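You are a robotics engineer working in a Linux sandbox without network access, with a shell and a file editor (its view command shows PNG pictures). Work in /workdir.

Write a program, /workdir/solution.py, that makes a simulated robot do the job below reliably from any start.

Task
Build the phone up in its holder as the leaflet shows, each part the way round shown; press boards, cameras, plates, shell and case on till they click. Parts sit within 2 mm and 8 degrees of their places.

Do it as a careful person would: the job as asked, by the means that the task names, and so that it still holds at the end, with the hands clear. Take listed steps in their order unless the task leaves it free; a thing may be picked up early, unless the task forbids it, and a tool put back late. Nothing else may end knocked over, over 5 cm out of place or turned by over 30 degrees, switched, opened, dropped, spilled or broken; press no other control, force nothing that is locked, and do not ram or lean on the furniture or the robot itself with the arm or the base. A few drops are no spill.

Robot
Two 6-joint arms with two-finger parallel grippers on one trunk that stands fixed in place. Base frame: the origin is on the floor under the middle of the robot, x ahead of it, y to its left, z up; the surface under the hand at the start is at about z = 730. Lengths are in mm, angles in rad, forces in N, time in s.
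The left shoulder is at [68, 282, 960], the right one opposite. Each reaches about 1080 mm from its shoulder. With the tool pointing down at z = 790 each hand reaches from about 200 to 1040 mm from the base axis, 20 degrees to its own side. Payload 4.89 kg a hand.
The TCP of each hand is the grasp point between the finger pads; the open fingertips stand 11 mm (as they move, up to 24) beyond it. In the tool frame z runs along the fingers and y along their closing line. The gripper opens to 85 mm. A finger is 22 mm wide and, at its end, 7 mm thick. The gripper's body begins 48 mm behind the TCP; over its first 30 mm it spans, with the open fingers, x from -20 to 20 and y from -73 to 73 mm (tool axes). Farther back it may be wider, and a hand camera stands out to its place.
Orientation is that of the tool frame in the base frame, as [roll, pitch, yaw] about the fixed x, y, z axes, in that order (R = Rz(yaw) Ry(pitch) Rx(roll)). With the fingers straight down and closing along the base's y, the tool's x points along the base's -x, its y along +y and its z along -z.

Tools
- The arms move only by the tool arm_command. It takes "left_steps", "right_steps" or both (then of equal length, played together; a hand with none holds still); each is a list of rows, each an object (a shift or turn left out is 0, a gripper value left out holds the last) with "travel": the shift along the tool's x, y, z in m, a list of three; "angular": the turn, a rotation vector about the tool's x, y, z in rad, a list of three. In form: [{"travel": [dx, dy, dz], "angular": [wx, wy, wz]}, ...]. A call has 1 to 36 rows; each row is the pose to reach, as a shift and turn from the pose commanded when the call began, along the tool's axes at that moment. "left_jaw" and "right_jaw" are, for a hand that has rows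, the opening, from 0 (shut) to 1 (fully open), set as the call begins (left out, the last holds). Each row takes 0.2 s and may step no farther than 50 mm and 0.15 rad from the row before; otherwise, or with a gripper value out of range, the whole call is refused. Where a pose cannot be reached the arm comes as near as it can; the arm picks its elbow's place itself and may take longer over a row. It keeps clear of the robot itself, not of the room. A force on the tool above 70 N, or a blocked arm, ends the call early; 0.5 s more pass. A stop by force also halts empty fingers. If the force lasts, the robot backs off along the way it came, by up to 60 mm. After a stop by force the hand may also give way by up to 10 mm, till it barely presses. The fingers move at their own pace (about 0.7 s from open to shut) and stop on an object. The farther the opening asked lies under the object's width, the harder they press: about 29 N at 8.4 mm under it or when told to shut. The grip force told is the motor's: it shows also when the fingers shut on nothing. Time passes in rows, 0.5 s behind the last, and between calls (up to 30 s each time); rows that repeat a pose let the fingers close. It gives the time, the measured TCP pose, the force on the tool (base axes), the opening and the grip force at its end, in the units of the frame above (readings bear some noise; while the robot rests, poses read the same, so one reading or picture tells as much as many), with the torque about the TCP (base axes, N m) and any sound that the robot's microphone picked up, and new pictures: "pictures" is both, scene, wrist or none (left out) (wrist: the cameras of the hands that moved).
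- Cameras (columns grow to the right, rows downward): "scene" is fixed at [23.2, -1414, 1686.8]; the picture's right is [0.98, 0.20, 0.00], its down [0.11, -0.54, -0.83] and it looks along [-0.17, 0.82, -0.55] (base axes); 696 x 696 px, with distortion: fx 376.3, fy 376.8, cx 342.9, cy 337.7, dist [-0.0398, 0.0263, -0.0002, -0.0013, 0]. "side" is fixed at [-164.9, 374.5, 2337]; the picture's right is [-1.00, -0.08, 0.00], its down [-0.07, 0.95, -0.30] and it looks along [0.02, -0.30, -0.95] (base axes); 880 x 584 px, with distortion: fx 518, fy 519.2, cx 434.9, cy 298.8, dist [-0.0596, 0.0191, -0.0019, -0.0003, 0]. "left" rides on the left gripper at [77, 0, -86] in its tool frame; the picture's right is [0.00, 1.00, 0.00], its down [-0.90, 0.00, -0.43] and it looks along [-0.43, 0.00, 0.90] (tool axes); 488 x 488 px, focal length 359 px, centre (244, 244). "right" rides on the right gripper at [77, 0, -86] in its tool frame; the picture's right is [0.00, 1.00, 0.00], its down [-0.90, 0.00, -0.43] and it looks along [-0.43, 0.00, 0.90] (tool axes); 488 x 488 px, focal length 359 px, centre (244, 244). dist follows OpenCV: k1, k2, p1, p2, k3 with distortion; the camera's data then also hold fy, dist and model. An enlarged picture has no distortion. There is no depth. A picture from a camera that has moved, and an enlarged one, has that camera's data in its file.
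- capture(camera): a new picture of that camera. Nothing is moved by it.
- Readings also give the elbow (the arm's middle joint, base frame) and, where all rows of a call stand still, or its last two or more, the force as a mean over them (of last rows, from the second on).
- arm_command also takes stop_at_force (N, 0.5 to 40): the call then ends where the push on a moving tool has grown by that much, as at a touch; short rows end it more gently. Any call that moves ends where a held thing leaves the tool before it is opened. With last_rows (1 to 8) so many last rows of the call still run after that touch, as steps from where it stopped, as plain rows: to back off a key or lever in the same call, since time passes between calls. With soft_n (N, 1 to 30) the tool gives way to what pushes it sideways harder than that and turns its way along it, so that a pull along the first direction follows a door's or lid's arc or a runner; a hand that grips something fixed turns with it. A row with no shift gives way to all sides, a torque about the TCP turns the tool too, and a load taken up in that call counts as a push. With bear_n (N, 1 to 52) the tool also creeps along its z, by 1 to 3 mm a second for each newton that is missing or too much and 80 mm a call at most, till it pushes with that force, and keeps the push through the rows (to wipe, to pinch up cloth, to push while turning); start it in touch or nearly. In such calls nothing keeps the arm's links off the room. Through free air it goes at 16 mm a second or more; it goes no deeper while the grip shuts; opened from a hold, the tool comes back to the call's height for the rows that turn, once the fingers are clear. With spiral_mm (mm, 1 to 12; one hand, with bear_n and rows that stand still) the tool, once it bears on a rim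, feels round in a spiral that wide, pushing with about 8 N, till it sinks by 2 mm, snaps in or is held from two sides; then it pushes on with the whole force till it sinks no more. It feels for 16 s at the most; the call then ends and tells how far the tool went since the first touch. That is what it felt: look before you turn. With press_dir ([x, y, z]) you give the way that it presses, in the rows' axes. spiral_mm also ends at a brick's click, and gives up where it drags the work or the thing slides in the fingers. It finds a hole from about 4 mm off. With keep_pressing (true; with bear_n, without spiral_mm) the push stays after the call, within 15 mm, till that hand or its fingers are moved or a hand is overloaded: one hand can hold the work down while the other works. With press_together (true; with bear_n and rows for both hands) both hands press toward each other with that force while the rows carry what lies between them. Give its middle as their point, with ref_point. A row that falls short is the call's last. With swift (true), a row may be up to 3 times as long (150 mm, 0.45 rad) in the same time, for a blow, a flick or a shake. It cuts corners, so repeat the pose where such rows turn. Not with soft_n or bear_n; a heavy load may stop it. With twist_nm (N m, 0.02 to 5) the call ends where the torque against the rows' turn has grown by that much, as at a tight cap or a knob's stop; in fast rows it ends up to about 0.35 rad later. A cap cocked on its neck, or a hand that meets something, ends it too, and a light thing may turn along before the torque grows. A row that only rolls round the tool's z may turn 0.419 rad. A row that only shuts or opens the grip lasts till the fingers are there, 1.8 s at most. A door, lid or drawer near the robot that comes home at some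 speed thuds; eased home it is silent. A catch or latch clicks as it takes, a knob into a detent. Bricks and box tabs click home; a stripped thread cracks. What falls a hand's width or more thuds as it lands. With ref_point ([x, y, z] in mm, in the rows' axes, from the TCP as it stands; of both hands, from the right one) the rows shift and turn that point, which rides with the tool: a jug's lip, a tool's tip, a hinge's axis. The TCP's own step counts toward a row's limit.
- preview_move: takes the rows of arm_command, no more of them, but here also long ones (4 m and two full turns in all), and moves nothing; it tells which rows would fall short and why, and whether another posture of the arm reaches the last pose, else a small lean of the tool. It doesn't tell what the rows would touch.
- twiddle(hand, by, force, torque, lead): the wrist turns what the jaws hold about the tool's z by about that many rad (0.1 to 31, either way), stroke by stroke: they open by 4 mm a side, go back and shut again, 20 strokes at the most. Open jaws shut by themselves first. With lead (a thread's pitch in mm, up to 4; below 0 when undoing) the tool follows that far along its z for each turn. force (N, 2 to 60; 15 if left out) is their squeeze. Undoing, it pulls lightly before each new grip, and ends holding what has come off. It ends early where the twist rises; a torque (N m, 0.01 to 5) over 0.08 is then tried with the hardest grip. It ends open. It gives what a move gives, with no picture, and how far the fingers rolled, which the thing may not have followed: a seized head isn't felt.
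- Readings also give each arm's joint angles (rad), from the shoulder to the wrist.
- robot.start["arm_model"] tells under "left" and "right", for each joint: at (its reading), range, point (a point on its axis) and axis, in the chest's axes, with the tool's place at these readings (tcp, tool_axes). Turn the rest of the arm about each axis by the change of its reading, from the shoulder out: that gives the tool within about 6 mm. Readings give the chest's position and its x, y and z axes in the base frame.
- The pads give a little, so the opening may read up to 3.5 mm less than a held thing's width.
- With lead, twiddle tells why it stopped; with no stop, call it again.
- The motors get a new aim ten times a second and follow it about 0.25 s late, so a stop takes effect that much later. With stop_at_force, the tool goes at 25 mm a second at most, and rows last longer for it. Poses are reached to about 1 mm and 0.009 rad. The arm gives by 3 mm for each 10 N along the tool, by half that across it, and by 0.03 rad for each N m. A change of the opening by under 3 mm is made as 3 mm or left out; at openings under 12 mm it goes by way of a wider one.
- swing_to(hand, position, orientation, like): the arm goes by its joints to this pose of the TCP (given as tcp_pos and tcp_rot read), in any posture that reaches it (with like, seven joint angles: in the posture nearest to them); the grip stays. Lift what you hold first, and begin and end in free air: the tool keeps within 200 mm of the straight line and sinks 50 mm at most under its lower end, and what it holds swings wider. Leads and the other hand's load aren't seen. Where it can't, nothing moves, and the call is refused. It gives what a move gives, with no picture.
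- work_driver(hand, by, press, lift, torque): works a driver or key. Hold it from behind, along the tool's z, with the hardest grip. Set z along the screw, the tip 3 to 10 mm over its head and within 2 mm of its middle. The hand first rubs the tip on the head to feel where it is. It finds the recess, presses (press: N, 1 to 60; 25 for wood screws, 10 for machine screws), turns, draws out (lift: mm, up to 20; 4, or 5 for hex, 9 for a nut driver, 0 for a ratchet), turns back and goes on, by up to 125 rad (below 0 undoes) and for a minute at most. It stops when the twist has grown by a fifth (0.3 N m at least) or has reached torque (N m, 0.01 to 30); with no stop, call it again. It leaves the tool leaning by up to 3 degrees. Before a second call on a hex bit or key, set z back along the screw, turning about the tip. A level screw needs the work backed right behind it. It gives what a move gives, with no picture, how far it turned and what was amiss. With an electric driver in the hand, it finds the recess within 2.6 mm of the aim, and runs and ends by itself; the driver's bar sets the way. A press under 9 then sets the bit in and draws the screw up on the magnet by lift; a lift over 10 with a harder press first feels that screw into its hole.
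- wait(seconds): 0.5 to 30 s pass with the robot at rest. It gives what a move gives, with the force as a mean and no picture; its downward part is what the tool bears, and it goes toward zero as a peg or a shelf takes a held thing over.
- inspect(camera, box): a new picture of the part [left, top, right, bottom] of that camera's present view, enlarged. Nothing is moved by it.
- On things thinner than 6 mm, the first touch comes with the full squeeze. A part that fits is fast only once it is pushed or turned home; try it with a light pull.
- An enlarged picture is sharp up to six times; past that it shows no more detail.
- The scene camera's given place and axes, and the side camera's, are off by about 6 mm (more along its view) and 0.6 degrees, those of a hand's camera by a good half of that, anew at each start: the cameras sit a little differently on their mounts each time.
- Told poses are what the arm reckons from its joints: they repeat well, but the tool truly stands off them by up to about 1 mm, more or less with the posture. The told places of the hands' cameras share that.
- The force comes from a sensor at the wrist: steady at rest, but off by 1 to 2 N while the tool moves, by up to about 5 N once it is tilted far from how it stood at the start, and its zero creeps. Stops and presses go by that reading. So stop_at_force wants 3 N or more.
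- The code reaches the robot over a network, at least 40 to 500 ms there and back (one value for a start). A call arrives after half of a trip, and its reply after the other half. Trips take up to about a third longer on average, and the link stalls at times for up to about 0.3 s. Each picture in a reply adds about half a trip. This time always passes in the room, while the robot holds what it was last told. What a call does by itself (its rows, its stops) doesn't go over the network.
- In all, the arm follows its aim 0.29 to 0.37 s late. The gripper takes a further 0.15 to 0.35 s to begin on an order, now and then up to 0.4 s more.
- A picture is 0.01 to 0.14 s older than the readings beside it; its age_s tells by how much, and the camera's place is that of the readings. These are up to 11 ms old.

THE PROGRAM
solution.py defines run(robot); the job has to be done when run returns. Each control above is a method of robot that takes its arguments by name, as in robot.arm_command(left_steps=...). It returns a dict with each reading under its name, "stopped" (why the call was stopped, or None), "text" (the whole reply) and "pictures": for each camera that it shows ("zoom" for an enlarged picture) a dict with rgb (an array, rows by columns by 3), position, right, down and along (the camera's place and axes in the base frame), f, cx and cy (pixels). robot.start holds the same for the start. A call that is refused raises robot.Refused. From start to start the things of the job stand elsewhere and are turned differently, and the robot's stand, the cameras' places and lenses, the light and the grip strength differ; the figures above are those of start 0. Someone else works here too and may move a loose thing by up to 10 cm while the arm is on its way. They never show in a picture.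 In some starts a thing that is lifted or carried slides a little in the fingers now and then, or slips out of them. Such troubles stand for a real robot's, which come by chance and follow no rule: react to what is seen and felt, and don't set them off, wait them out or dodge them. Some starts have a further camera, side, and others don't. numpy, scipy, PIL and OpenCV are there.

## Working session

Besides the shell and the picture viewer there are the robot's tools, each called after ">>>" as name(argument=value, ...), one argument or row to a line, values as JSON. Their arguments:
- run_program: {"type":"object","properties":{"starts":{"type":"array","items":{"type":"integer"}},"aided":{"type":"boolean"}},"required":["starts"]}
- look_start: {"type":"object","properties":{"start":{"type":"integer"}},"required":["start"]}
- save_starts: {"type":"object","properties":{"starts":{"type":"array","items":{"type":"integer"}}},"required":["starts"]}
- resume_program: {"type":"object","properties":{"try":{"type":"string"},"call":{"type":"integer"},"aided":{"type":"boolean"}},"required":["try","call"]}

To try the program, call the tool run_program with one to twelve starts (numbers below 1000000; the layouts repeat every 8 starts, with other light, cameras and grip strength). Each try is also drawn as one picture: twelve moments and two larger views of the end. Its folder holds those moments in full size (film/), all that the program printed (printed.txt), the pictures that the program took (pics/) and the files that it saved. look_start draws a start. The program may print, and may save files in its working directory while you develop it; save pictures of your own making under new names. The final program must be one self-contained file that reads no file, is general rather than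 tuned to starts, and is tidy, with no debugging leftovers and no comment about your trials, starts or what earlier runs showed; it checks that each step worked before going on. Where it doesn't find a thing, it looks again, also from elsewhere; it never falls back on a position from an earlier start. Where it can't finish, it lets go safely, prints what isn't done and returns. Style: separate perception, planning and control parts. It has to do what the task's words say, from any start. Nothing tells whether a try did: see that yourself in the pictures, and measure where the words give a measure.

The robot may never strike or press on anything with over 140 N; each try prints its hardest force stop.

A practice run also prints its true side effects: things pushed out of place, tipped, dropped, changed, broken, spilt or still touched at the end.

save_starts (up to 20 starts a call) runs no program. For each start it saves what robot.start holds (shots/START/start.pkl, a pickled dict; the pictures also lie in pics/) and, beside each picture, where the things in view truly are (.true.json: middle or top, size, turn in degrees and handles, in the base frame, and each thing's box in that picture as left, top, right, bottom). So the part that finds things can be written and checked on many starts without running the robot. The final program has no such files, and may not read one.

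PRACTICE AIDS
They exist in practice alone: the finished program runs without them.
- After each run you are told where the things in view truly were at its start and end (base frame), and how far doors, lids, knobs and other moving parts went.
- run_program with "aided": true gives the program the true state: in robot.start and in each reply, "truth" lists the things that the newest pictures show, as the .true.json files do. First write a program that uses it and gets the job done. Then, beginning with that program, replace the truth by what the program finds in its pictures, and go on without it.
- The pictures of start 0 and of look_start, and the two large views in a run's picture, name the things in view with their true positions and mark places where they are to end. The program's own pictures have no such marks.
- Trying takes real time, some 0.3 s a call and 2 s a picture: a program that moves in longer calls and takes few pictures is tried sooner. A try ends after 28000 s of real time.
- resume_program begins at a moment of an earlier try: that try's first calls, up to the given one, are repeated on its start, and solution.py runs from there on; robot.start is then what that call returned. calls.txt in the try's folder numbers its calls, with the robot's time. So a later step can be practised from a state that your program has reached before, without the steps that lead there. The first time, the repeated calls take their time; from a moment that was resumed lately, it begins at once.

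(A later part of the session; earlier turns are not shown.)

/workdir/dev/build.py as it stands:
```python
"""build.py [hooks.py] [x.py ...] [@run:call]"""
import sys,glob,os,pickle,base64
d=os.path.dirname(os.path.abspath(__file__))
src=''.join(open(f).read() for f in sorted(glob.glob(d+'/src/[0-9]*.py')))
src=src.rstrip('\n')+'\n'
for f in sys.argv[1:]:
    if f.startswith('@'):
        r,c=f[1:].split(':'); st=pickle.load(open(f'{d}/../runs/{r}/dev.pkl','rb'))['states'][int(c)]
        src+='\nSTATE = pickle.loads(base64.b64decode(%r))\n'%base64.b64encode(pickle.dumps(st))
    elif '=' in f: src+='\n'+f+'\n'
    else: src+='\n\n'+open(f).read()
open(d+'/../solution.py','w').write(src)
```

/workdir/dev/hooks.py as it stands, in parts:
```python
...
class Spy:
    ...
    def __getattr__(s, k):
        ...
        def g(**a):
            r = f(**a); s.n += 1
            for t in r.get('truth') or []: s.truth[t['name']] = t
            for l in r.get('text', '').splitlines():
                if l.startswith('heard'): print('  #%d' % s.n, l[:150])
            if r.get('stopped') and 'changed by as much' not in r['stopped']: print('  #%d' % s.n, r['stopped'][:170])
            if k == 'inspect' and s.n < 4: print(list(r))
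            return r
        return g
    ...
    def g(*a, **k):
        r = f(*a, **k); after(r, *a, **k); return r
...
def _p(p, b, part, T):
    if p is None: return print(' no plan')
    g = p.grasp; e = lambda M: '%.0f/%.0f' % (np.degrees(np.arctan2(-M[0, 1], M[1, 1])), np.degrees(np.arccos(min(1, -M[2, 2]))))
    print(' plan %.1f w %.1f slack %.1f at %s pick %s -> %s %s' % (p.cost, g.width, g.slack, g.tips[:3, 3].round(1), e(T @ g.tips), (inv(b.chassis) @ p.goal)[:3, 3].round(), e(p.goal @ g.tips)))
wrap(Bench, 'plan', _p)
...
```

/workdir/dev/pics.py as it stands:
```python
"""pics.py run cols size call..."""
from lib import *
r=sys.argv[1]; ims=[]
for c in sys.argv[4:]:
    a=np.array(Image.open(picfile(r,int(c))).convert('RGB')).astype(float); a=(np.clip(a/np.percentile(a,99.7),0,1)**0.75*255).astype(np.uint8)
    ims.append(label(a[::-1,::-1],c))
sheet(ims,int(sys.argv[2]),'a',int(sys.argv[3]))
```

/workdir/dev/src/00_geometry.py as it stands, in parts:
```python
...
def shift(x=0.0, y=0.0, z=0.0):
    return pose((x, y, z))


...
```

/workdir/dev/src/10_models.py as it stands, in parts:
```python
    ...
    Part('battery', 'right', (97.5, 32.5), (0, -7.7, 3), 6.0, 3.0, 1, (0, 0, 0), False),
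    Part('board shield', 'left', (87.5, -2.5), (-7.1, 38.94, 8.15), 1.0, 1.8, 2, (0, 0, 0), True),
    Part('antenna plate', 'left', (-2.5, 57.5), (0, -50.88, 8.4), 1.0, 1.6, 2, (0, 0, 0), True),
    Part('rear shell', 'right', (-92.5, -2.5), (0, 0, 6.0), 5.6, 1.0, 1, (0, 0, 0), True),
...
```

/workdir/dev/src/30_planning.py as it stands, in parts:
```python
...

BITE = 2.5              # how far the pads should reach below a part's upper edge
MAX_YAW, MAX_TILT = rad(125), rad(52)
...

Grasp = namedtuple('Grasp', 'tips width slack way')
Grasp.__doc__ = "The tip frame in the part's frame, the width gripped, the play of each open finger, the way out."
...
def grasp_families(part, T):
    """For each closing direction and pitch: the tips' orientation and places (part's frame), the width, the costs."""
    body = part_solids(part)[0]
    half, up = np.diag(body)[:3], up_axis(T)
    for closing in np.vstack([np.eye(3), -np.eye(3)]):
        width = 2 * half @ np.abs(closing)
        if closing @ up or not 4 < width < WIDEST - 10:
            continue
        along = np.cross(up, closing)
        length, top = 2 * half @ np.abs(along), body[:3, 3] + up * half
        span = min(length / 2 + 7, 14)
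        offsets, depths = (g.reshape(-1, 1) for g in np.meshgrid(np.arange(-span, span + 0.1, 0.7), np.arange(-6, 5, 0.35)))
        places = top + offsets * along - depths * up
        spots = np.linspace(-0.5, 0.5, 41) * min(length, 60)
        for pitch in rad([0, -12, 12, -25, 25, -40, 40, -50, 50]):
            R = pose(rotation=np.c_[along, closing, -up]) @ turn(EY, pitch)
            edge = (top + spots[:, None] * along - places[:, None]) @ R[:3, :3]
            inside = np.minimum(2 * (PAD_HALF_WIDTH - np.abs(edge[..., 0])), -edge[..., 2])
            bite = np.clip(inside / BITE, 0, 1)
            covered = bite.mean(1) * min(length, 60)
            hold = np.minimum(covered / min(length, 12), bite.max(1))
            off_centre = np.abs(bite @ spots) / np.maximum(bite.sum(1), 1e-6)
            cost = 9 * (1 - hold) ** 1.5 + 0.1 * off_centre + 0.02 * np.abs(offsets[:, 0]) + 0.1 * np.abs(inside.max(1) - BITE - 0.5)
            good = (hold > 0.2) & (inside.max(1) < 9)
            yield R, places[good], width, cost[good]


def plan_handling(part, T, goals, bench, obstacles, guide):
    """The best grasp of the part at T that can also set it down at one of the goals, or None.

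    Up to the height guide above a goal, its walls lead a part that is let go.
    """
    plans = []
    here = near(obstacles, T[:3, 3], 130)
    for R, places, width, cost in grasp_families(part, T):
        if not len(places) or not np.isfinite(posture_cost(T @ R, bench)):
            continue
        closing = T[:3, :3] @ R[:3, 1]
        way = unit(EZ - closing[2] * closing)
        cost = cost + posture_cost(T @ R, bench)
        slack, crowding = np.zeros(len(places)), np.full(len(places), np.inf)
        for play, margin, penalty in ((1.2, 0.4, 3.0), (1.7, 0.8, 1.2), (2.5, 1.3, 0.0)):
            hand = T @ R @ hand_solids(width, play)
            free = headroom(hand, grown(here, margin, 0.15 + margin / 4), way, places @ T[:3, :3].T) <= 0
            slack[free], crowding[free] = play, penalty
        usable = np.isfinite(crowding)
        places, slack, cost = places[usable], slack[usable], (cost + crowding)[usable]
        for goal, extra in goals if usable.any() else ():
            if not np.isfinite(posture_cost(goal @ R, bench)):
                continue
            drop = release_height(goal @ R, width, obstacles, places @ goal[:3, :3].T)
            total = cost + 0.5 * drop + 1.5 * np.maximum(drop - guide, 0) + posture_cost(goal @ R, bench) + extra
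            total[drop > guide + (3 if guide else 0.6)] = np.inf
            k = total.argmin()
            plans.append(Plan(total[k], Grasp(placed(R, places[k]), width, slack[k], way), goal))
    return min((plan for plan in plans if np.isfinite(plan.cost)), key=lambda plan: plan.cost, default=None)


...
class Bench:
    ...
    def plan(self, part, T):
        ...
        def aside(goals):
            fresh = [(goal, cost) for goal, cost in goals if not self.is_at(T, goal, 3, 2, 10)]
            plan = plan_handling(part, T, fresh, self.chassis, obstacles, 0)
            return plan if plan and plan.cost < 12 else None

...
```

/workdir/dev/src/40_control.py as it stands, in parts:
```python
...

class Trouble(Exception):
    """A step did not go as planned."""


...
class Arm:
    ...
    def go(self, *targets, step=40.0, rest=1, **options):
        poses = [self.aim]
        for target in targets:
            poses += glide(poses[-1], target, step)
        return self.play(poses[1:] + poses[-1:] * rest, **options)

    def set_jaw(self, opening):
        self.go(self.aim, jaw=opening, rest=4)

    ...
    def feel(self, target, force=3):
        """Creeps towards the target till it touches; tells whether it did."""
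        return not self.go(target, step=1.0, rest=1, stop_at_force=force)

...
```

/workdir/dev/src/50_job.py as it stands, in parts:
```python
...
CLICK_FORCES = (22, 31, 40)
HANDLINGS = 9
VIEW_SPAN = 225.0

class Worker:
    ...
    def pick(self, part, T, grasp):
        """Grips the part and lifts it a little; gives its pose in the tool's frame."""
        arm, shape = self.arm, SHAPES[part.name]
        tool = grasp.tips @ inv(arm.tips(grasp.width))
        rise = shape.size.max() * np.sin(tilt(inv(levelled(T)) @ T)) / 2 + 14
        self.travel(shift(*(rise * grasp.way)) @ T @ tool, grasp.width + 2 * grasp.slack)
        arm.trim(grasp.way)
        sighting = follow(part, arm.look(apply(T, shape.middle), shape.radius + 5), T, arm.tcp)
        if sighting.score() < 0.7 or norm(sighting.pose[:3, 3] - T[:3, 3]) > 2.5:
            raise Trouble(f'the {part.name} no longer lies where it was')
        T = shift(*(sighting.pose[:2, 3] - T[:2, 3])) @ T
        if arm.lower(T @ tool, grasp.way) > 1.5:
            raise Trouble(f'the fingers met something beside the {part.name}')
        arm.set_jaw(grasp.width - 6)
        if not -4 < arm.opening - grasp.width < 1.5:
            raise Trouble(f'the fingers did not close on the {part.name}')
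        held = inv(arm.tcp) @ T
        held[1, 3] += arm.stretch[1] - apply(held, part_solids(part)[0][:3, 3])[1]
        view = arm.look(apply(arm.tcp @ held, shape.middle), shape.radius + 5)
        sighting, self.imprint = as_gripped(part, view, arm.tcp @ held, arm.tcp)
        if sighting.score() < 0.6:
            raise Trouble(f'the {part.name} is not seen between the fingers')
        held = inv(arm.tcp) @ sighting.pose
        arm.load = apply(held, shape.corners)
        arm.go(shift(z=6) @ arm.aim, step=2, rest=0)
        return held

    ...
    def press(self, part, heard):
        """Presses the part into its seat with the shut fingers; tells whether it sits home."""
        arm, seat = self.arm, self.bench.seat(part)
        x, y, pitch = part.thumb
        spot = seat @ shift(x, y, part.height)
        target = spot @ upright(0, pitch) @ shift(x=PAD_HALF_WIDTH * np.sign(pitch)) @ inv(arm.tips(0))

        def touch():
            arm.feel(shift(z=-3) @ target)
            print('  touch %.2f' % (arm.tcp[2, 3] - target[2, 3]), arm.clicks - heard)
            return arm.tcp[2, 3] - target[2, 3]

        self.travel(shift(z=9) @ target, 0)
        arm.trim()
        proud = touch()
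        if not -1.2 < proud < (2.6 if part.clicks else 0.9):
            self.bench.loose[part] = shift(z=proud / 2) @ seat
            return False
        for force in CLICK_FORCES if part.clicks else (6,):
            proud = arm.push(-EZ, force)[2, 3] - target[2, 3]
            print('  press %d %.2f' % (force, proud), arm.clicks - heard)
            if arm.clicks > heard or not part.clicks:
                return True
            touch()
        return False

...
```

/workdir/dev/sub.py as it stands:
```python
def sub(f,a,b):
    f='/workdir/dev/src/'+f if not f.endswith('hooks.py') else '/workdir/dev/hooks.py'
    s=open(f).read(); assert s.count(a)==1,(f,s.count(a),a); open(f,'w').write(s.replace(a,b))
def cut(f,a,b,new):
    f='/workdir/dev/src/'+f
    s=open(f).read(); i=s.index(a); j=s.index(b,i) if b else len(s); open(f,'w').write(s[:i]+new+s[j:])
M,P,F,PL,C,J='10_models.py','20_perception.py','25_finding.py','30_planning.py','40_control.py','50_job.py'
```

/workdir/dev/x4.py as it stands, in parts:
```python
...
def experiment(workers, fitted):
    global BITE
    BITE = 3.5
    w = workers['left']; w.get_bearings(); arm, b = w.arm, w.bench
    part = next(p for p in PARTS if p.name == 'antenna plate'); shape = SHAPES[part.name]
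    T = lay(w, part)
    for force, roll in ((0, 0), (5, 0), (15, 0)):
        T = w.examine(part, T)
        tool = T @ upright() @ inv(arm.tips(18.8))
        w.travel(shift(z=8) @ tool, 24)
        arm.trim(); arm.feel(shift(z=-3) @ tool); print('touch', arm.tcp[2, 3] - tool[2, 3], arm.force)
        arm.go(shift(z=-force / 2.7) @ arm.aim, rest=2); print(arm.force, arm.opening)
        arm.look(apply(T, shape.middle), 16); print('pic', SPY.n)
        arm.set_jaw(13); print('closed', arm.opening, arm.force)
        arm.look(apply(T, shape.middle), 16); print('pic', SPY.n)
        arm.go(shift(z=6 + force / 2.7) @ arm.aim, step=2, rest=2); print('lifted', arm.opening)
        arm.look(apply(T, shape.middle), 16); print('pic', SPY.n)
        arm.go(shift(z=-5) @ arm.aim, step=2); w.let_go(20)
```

```bash
cd /workdir/dev; grep -v '^\.\.\.' ../runs/015_start8/printed.txt; python3 pics.py 015_start8 3 400 $(grep ^pic ../runs/015_start8/printed.txt | cut -d' ' -f2)
```

```text
['stopped', 'text', '1.00 times; it has an f, cx and cy of its own', 'pictures']
bearings left [580.05  -0.01 750.37] stretch [-0.04  0.19 -0.1 ] tray [-46.45 197.97 -16.99] [ 0. -0.  0.]
 #25 measure 0.94/0.94/0.87 [-49.9 255.4 -10.1] [-0.  -0.  -0.1]
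 plan 1.5 w 18.8 slack 2.5 at [ 0.   0.  -2.4] pick -0/0 -> [-96. 148. -17.] 0/0
 #28 follow 0.90/0.69 [ 0.31 -0.13  0.03] [-0.2 -0.5  0. ] open 24.0
 #32 gripped 0.63/0.63 [ 0.65 -0.14  0.17] [-2.6 -1.   0. ] open 18.3
 #35 in_hand 0.98  open 18.3
  drop 3.4 left -0.2 [0.8 0.4 0.5] [ 0.14 -0.07  3.18]
 #40 in_hand 0.98  open 18.3
 #47 measure 0.93/0.93/0.88 [-97.  148.8 -17.1] [-0. -0. -0.]
touch 0.06760614162567435 [ 0.2 -0.2  1. ]
[0.7 0.  0.3] 23.7
pic 52
closed 12.3 [-1.3  0.6  4.8]
pic 54
lifted 12.9
pic 56
 #64 measure 0.92/0.92/0.88 [-96.3 146.  -17.1] [-0.  -0.   0.5]
touch -0.03239384400990275 [ 0.1 -0.2  0. ]
[-1.3  0.6  5.2] 24.3
pic 69
  #70 stopped in row 5 (left hand): the held thing left the tool; the commanded pose is now the measured one
closed 8.7 [0.  1.7 3.1]
pic 71
lifted 12.9
pic 73
 #81 measure 0.92/0.92/0.89 [-95.7 142.  -17.2] [-0.  -0.   1.3]
touch 0.06760615406358284 [ 0.  -0.1  0.7]
[-3.6  1.1 15.3] 24.3
pic 86
closed 18.3 [-3.8 -1.7 15.1]
pic 88
lifted 18.3
pic 90
end call 93 cpu 11
```

View /workdir/pics/a.png

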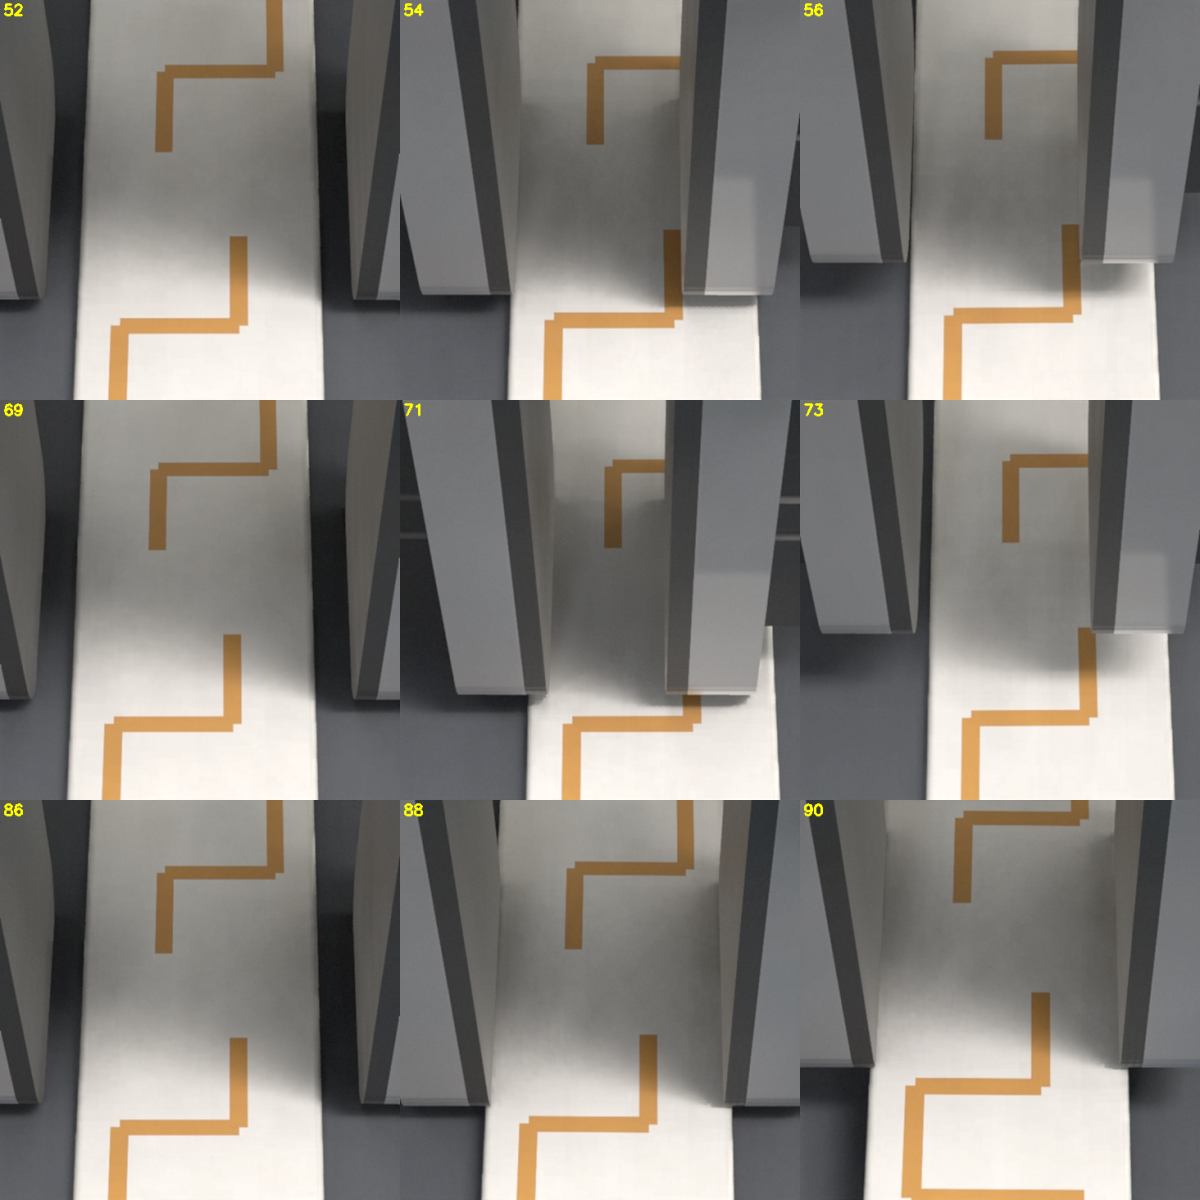

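```bash
cd /workdir/dev
python3 - <<'E'
from sub import *
sub(PL,"BITE = 2.5 ","BITE = 3.5 ")
sub(PL,"'tips width slack way')","'tips width bite slack way')")
sub(PL,"""Grasp.__doc__ = "The tip frame in the part's frame, the width gripped, the play of each open finger, the way out.\"""",
 """Grasp.__doc__ = "The tip frame in the part's frame, width and depth gripped, the play of each open finger, the way out.\"""")
sub(PL,"the width, the costs.","width, bites and costs.")
sub(PL,"""            cost = 9 * (1 - hold) ** 1.5""","""            cost = 12 * (1 - hold) ** 1.5""")
sub(PL,"""            good = (hold > 0.2) & (inside.max(1) < 9)
            yield R, places[good], width, cost[good]""","""            good = (hold > 0.14) & (inside.max(1) < 9)
            yield R, places[good], width, inside.max(1)[good], cost[good]""")
sub(PL,"for R, places, width, cost in","for R, places, width, bite, cost in")
sub(PL,"places, slack, cost = places[usable], slack[usable], (cost + crowding)[usable]","places, bite, slack, cost = places[usable], bite[usable], slack[usable], (cost + crowding)[usable]")
sub(PL,"width, slack[k], way)","width, bite[k], slack[k], way)")
sub(PL,"plan.cost < 12 else","plan.cost < 17 else")
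sub(M,"(-7.1, 38.94, 8.15), 1.0, 1.8,","(-7.1, 38.94, 9.1), 1.0, 1.0,")
sub(M,"(0, -50.88, 8.4), 1.0, 1.6,","(0, -50.88, 9.1), 1.0, 1.0,")
sub(J,"""        arm.set_jaw(grasp.width - 6)
""","""        touching = arm.aim
        if grasp.bite < 1.6 and arm.feel(shift(*(-1.5 * grasp.way)) @ touching):
            touching = arm.aim
            arm.go(shift(*(-PINCH_FORCE / ARM_STIFFNESS * grasp.way)) @ touching, step=3)
        arm.set_jaw(grasp.width - 6)
        if not np.allclose(arm.aim, touching):
            arm.go(touching, step=3, rest=2)
""")
sub(J,"HANDLINGS = 9\n","PINCH_FORCE = 17    # on what a flat part lies on; it keeps the fingertips from riding up over the part's edges\nHANDLINGS = 9\n")
sub(C,"class Trouble(","ARM_STIFFNESS = 2.7     # N/mm along the tool\n\n\nclass Trouble(")
sub(J,"(2.6 if part.clicks else 0.9)","(3.5 if part.clicks else 0.9)")
sub('hooks.py',"w %.1f slack %.1f at %s pick %s -> %s %s' % (p.cost, g.width, g.slack,","w %.1f bite %.1f slack %.1f at %s pick %s -> %s %s' % (p.cost, g.width, g.bite, g.slack,")
sub('hooks.py',"            if k == 'inspect' and s.n < 4: print(list(r))\n","")
E
cat t_plan.py; python3 t_plan.py 2>&1 | cut -c1-200 | head -60
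```

```text
from lib import *
cal=pickle.load(open('cal.pkl','rb')); fits=pickle.load(open('fits.pkl','rb'))
def desc(b,part,T,p):
    if p is None: return 'NONE'
    g=p.grasp; tool=inv(b.chassis)@T@g.tips; gt=inv(b.chassis)@p.goal
    drop=release_height(p.goal@g.tips,g.width,b.obstacles(part))[0]
    e=lambda M: 'yaw %4.0f lean %2.0f'%(np.degrees(np.arctan2(-M[0,1],M[1,1])),np.degrees(np.arccos(min(1,-M[2,2]))))
    return 'cost %4.1f w %4.1f slack %.1f at %s pick %s -> %s %s %s drop %.1f'%(p.cost,g.width,g.slack,g.tips[:3,3].round(1),e(tool),gt[:3,3].round(),up_axis(gt).astype(int),e(gt@g.tips),drop)
if __name__=='__main__':
  seen=set()
  for s in range(8,16):
    fitted=[]; B={}
    for side in('left','right'):
        b=B[side]=Bench(side,cal[s,side[0]][1],fitted); b.tray=b.chassis@shift(-47.5,197.5 if side=='left' else -197.5,TRAY)
        b.loose={p:b.rested(p,fits[s,p.name]) for p in PARTS if p.side==side}
    for part in PARTS:
        b=B[part.side]
        if len(sys.argv)<2 or sys.argv[1] in part.name:
          for k in range(5):
            T=best_way_round(part,b.loose[part],b.chassis); t0=time.time(); p=b.plan(part,T); dt=time.time()-t0
            key=(part.name,round(p.cost) if p else -1,k)
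            if key not in seen or k or p is None or np.any(p.goal!=b.delivery(part)): print(s%8,part.name[:9].ljust(9),'t%3.0f'%np.degrees(tilt(T)),desc(b,part,T,p),'%.1fs'%dt)
            seen.add(key)
            if p is None or np.all(p.goal==b.delivery(part)): break
            b.loose[part]=p.goal
        del b.loose[part]; fitted.append(part)
0 main boar t  0 cost  3.1 w 26.2 slack 2.5 at [ 0.   0.  -2.1] pick yaw    0 lean  0 -> [-7. 39.  5.] [0 0 1] yaw   -0 lean  0 drop 4.4 4.6s
0 large cam t  0 cost  1.4 w 13.5 slack 2.5 at [4.7 0.  2.5] pick yaw    0 lean  0 -> [19. 54.  3.] [0 0 1] yaw   -0 lean  0 drop 2.3 2.8s
0 small cam t  0 cost  5.2 w 10.1 slack 2.5 at [ 0.  -5.4  3.9] pick yaw   90 lean 12 -> [19. 40.  3.] [0 0 1] yaw   90 lean 12 drop 3.4 4.8s
0 vibration t  0 cost  5.6 w  7.1 slack 2.5 at [4.7 0.  2.4] pick yaw    0 lean  0 -> [19. 30.  3.] [0 0 1] yaw   -0 lean  0 drop 4.7 2.1s
0 earpiece  t  0 cost  3.2 w  7.2 slack 2.5 at [-6.3  0.   2.3] pick yaw   -7 lean  0 -> [-0. 58.  3.] [0 0 1] yaw   -0 lean  0 drop 3.2 2.1s
0 charging  t 22 cost  3.3 w 22.1 slack 2.5 at [0.  6.3 0. ] pick yaw   88 lean  3 -> [-140.  195.  -10.] [0 0 1] yaw   90 lean 25 drop 0.0 4.5s
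0 charging  t  0 cost  9.1 w 18.8 slack 2.5 at [10.5  0.  -2.1] pick yaw   -0 lean  0 -> [-13. -51.   3.] [0 0 1] yaw   -0 lean  0 drop 6.9 3.6s
0 loudspeak t  0 cost  2.2 w 18.8 slack 2.5 at [-9.1  0.   2. ] pick yaw   -2 lean  0 -> [ 12. -51.   3.] [0 0 1] yaw   -0 lean  0 drop 2.8 2.5s
0 battery   t  0 cost  1.8 w 50.5 slack 2.5 at [ 0.  -0.   2.6] pick yaw  -90 lean  0 -> [ 0. -8.  3.] [0 0 1] yaw  -90 lean  0 drop 2.2 4.9s
0 board shi t 18 cost  0.9 w 26.1 slack 2.5 at [-2.8  0.  -1.4] pick yaw   -4 lean  7 -> [-140.  255.  -10.] [0 0 1] yaw   -0 lean 12 drop 0.0 2.8s
0 board shi t  0 cost  3.8 w 26.1 slack 2.5 at [ 0.   0.  -2.1] pick yaw   -0 lean  0 -> [-7. 39.  9.] [0 0 1] yaw   -0 lean  0 drop 2.4 2.9s
0 antenna p t  0 cost  3.8 w 18.8 slack 2.5 at [ 0.   0.  -2.1] pick yaw   -0 lean  0 -> [ -0. -51.   9.] [0 0 1] yaw   -0 lean  0 drop 2.4 2.4s
0 rear shel t  0 cost  0.6 w 57.2 slack 2.5 at [0.  0.  1.8] pick yaw   90 lean  0 -> [ 0. -0.  6.] [0 0 1] yaw   90 lean  0 drop 0.0 2.9s
0 SIM carri t  0 cost  3.3 w 14.3 slack 2.5 at [-8.4  0.  -1.6] pick yaw    0 lean 12 -> [-32.  39.   3.] [0 0 1] yaw    0 lean 12 drop 0.4 1.0s
0 bumper ca t  0 cost  0.6 w 61.0 slack 2.5 at [0.  0.  6.5] pick yaw   84 lean  0 -> [0. 0. 2.] [0 0 1] yaw   90 lean  0 drop 0.0 2.9s
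1 main boar t 24 cost  1.5 w 34.2 slack 2.5 at [ 0.   2.8 -1.4] pick yaw  -89 lean 12 -> [-50. 195. -10.] [0 0 1] yaw  -90 lean 12 drop 0.0 4.8s
1 main boar t  0 cost  3.1 w 26.2 slack 2.5 at [ 0.   0.  -2.1] pick yaw    0 lean  0 -> [-7. 39.  5.] [0 0 1] yaw    0 lean  0 drop 4.4 3.8s
1 charging  t 23 cost  1.9 w 22.1 slack 2.5 at [ 0.  -2.8 -2.1] pick yaw  -90 lean 11 -> [-140.  255.  -10.] [0 0 1] yaw  -90 lean 12 drop 0.0 4.4s
1 charging  t  0 cost  9.1 w 18.8 slack 2.5 at [10.5  0.  -2.1] pick yaw    0 lean  0 -> [-13. -51.   3.] [0 0 1] yaw    0 lean  0 drop 6.9 3.1s
1 board shi t 15 cost  0.9 w 26.1 slack 2.5 at [-2.8  0.  -1. ] pick yaw  -15 lean  3 -> [-140.  255.  -10.] [0 0 1] yaw    0 lean 12 drop 0.0 2.9s
1 board shi t  0 cost  3.8 w 26.1 slack 2.5 at [ 0.   0.  -2.1] pick yaw    0 lean  0 -> [-7. 39.  9.] [0 0 1] yaw    0 lean  0 drop 2.3 2.8s
1 SIM carri t 34 cost  7.7 w 22.9 slack 2.5 at [ 0.  -7.   0.8] pick yaw  -75 lean 46 -> [  50. -250.  -10.] [0 0 1] yaw  -90 lean 12 drop 0.0 1.1s
1 SIM carri t  0 cost  3.3 w 14.3 slack 2.5 at [-8.4  0.  -1.6] pick yaw    0 lean 12 -> [-32.  39.   3.] [0 0 1] yaw    0 lean 12 drop 0.4 1.1s
2 main boar t 17 cost  0.6 w 26.2 slack 2.5 at [ 2.8  0.  -1.4] pick yaw    6 lean  5 -> [-50. 195. -10.] [0 0 1] yaw    0 lean 12 drop 0.0 4.8s
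2 main boar t  0 cost  3.1 w 26.2 slack 2.5 at [ 0.   0.  -2.1] pick yaw    0 lean  0 -> [-7. 39.  5.] [0 0 1] yaw    0 lean  0 drop 4.4 4.3s
2 charging  t  0 cost  9.1 w 18.8 slack 2.5 at [10.5  0.  -2.1] pick yaw    0 lean  0 -> [-13. -51.   3.] [0 0 1] yaw    0 lean  0 drop 6.9 4.1s
2 board shi t  0 cost  3.8 w 26.1 slack 2.5 at [ 0.   0.  -2.1] pick yaw    0 lean  0 -> [-7. 39.  9.] [0 0 1] yaw    0 lean  0 drop 2.3 2.7s
2 SIM carri t 29 cost  4.0 w 22.9 slack 1.7 at [ 0.  -4.2 -2. ] pick yaw -104 lean 17 -> [  50. -250.  -10.] [0 0 1] yaw  -90 lean 12 drop 0.0 1.2s
2 SIM carri t  0 cost  3.3 w 14.3 slack 2.5 at [-8.4  0.  -1.6] pick yaw    0 lean 12 -> [-32.  39.   3.] [0 0 1] yaw    0 lean 12 drop 0.4 1.1s
3 charging  t  0 cost 10.6 w 18.8 slack 1.7 at [0.  0.  0.4] pick yaw   -3 lean  0 -> [-140.  195.  -10.] [0 0 1] yaw    0 lean  0 drop 0.0 4.4s
3 charging  t  0 cost  9.1 w 18.8 slack 2.5 at [10.5  0.  -2.1] pick yaw    0 lean  0 -> [-13. -51.   3.] [0 0 1] yaw    0 lean  0 drop 6.9 3.2s
3 loudspeak t  0 cost  0.5 w 24.8 slack 2.5 at [ 0.  -2.8  1.3] pick yaw   90 lean  0 -> [-140.  255.  -10.] [0 0 1] yaw   90 lean  0 drop 0.0 2.2s
3 loudspeak t  0 cost  2.2 w 18.8 slack 2.5 at [-9.1  0.   2. ] pick yaw    0 lean  0 -> [ 12. -51.   3.] [0 0 1] yaw    0 lean  0 drop 2.8 2.2s
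3 board shi t 28 cost  1.9 w 34.1 slack 2.5 at [ 0.   2.1 -1.4] pick yaw  -87 lean 17 -> [-140.  255.  -10.] [0 0 1] yaw  -90 lean 12 drop 0.0 2.8s
3 board shi t  0 cost  3.8 w 26.1 slack 2.5 at [ 0.   0.  -2.1] pick yaw    0 lean  0 -> [-7. 39.  9.] [0 0 1] yaw    0 lean  0 drop 2.3 2.5s
3 SIM carri t 30 cost  2.8 w 22.9 slack 2.5 at [ 0.  -4.2 -2. ] pick yaw  -99 lean 18 -> [  50. -250.  -10.] [0 0 1] yaw  -90 lean 12 drop 0.0 1.0s
3 SIM carri t  0 cost  3.3 w 14.3 slack 2.5 at [-8.4  0.  -1.6] pick yaw   -0 lean 12 -> [-32.  39.   3.] [0 0 1] yaw   -0 lean 12 drop 0.4 1.0s
4 charging  t  0 cost 10.6 w 18.8 slack 1.7 at [0.  0.  0.4] pick yaw   26 lean  0 -> [-140.  195.  -10.] [0 0 1] yaw    0 lean  0 drop 0.0 4.2s
4 charging  t  0 cost  9.1 w 18.8 slack 2.5 at [10.5  0.  -2.1] pick yaw    0 lean  0 -> [-13. -51.   3.] [0 0 1] yaw    0 lean  0 drop 6.9 3.1s
4 loudspeak t  0 cost -0.3 w 18.8 slack 2.5 at [0.  0.  1.3] pick yaw   -3 lean  0 -> [-140.  255.  -10.] [0 0 1] yaw    0 lean  0 drop 0.0 2.2s
4 loudspeak t  0 cost  2.2 w 18.8 slack 2.5 at [-9.1  0.   2. ] pick yaw    0 lean  0 -> [ 12. -51.   3.] [0 0 1] yaw    0 lean  0 drop 2.8 2.0s
4 board shi t 19 cost  1.5 w 34.1 slack 2.5 at [ 0.   2.8 -1.4] pick yaw  -79 lean  7 -> [-140.  255.  -10.] [0 0 1] yaw  -90 lean 12 drop 0.0 2.7s
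4 board shi t  0 cost  3.8 w 26.1 slack 2.5 at [ 0.   0.  -2.1] pick yaw    0 lean  0 -> [-7. 39.  9.] [0 0 1] yaw    0 lean  0 drop 2.4 2.3s
4 antenna p t 18 cost  2.3 w 49.0 slack 2.5 at [ 0.   3.5 -1.7] pick yaw   81 lean  7 -> [-50. 255. -10.] [0 0 1] yaw   90 lean 12 drop 0.0 2.1s
4 antenna p t  0 cost  3.8 w 18.8 slack 2.5 at [ 0.   0.  -2.1] pick yaw    0 lean  0 -> [  0. -51.   9.] [0 0 1] yaw    0 lean  0 drop 2.4 1.9s
4 SIM carri t 28 cost  4.5 w 14.3 slack 1.2 at [-2.1  0.  -0.6] pick yaw    5 lean 16 -> [  50. -250.  -10.] [0 0 1] yaw   -0 lean 12 drop 0.0 1.0s
4 SIM carri t  0 cost  3.3 w 14.3 slack 2.5 at [-8.4  0.  -1.6] pick yaw   -0 lean 12 -> [-32.  39.   3.] [0 0 1] yaw   -0 lean 12 drop 0.4 1.0s
5 main boar t 20 cost  1.4 w 34.2 slack 2.5 at [ 0.  -2.8 -1.4] pick yaw   89 lean  8 -> [-50. 195. -10.] [0 0 1] yaw   90 lean 12 drop 0.0 4.3s
5 main boar t  0 cost  3.1 w 26.2 slack 2.5 at [ 0.   0.  -2.1] pick yaw   -0 lean  0 -> [-7. 39.  5.] [0 0 1] yaw   -0 lean  0 drop 4.4 3.7s
5 earpiece  t 20 cost  1.1 w  7.2 slack 2.5 at [-4.2  0.   2.6] pick yaw   29 lean  8 -> [-140.  140.  -10.] [0 0 1] yaw   -0 lean 12 drop 0.0 2.3s
5 earpiece  t  0 cost  3.1 w  7.2 slack 2.5 at [-6.3  0.   2.3] pick yaw   -0 lean  0 -> [ 0. 58.  3.] [0 0 1] yaw   -0 lean  0 drop 3.2 2.1s
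5 board shi t 21 cost  1.6 w 34.1 slack 2.5 at [ 0.  -3.5 -1. ] pick yaw   87 lean  9 -> [-140.  255.  -10.] [0 0 1] yaw   90 lean 12 drop 0.0 3.2s
5 board shi t  0 cost  3.8 w 26.1 slack 2.5 at [ 0.   0.  -2.1] pick yaw   -0 lean  0 -> [-7. 39.  9.] [0 0 1] yaw   -0 lean  0 drop 2.4 2.5s
6 earpiece  t180 cost 10.7 w 15.2 slack 2.5 at [ 0.  -3.4 -3.9] pick yaw  -89 lean 50 -> [-143.  195.   -6.] [0 1 0] yaw   -0 lean 40 drop 0.2 2.6s
6 earpiece  t 90 cost  5.1 w 15.2 slack 2.5 at [ 0.  -1.2  0.5] pick yaw   -0 lean 50 -> [-140.  140.  -10.] [0 0 1] yaw  -90 lean 40 drop 0.0 2.1s
6 earpiece  t  0 cost  3.1 w  7.2 slack 2.5 at [-6.3  0.   2.3] pick yaw    0 lean  0 -> [-0. 58.  3.] [0 0 1] yaw    0 lean  0 drop 3.2 2.0s
6 loudspeak t  0 cost  0.6 w 24.8 slack 2.5 at [ 0.  -3.5  1.3] pick yaw   89 lean  0 -> [-140.  255.  -10.] [0 0 1] yaw   90 lean  0 drop 0.0 2.4s
6 loudspeak t  0 cost  2.2 w 18.8 slack 2.5 at [-9.1  0.   2. ] pick yaw    0 lean  0 -> [ 12. -51.   3.] [0 0 1] yaw    0 lean  0 drop 2.8 2.3s
7 earpiece  t  0 cost  0.4 w  7.2 slack 2.5 at [2.8 0.  1.2] pick yaw  -29 lean  0 -> [-140.  140.  -10.] [0 0 1] yaw   -0 lean  0 drop 0.0 2.4s
7 earpiece  t  0 cost  3.1 w  7.2 slack 2.5 at [-6.3  0.   2.3] pick yaw   -0 lean  0 -> [-0. 58.  3.] [0 0 1] yaw   -0 lean  0 drop 3.2 2.1s
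```

```bash
cd /workdir/dev; python3 build.py hooks.py; cat > sum.sh <<'E'
#!/bin/bash
# sum.sh run : one line per start
for d in /workdir/runs/$1_start*; do echo -n "${d##*_start}: "; awk '/^== /{printf "| %s ",substr($2,1,4)} /^ plan/{printf "p"} /no plan/{printf "N"} /SLID/{printf "S"} /left the tool/&&/^  #/{printf "L"} /^Trying/{printf "!"} /  touch /{printf " %.1f",$2} /  press /{printf ">%.1f%s",$3,($4>0?"*":"")} /pushed/{printf " push %.1f",$2} /Trouble:|Error|Not done/{printf "\n   %s",$0} /^end call/{printf " [%s,%s]",$3,$5}' $d/printed.txt; echo; done
E
chmod +x sum.sh
```

```text
(no output)
```

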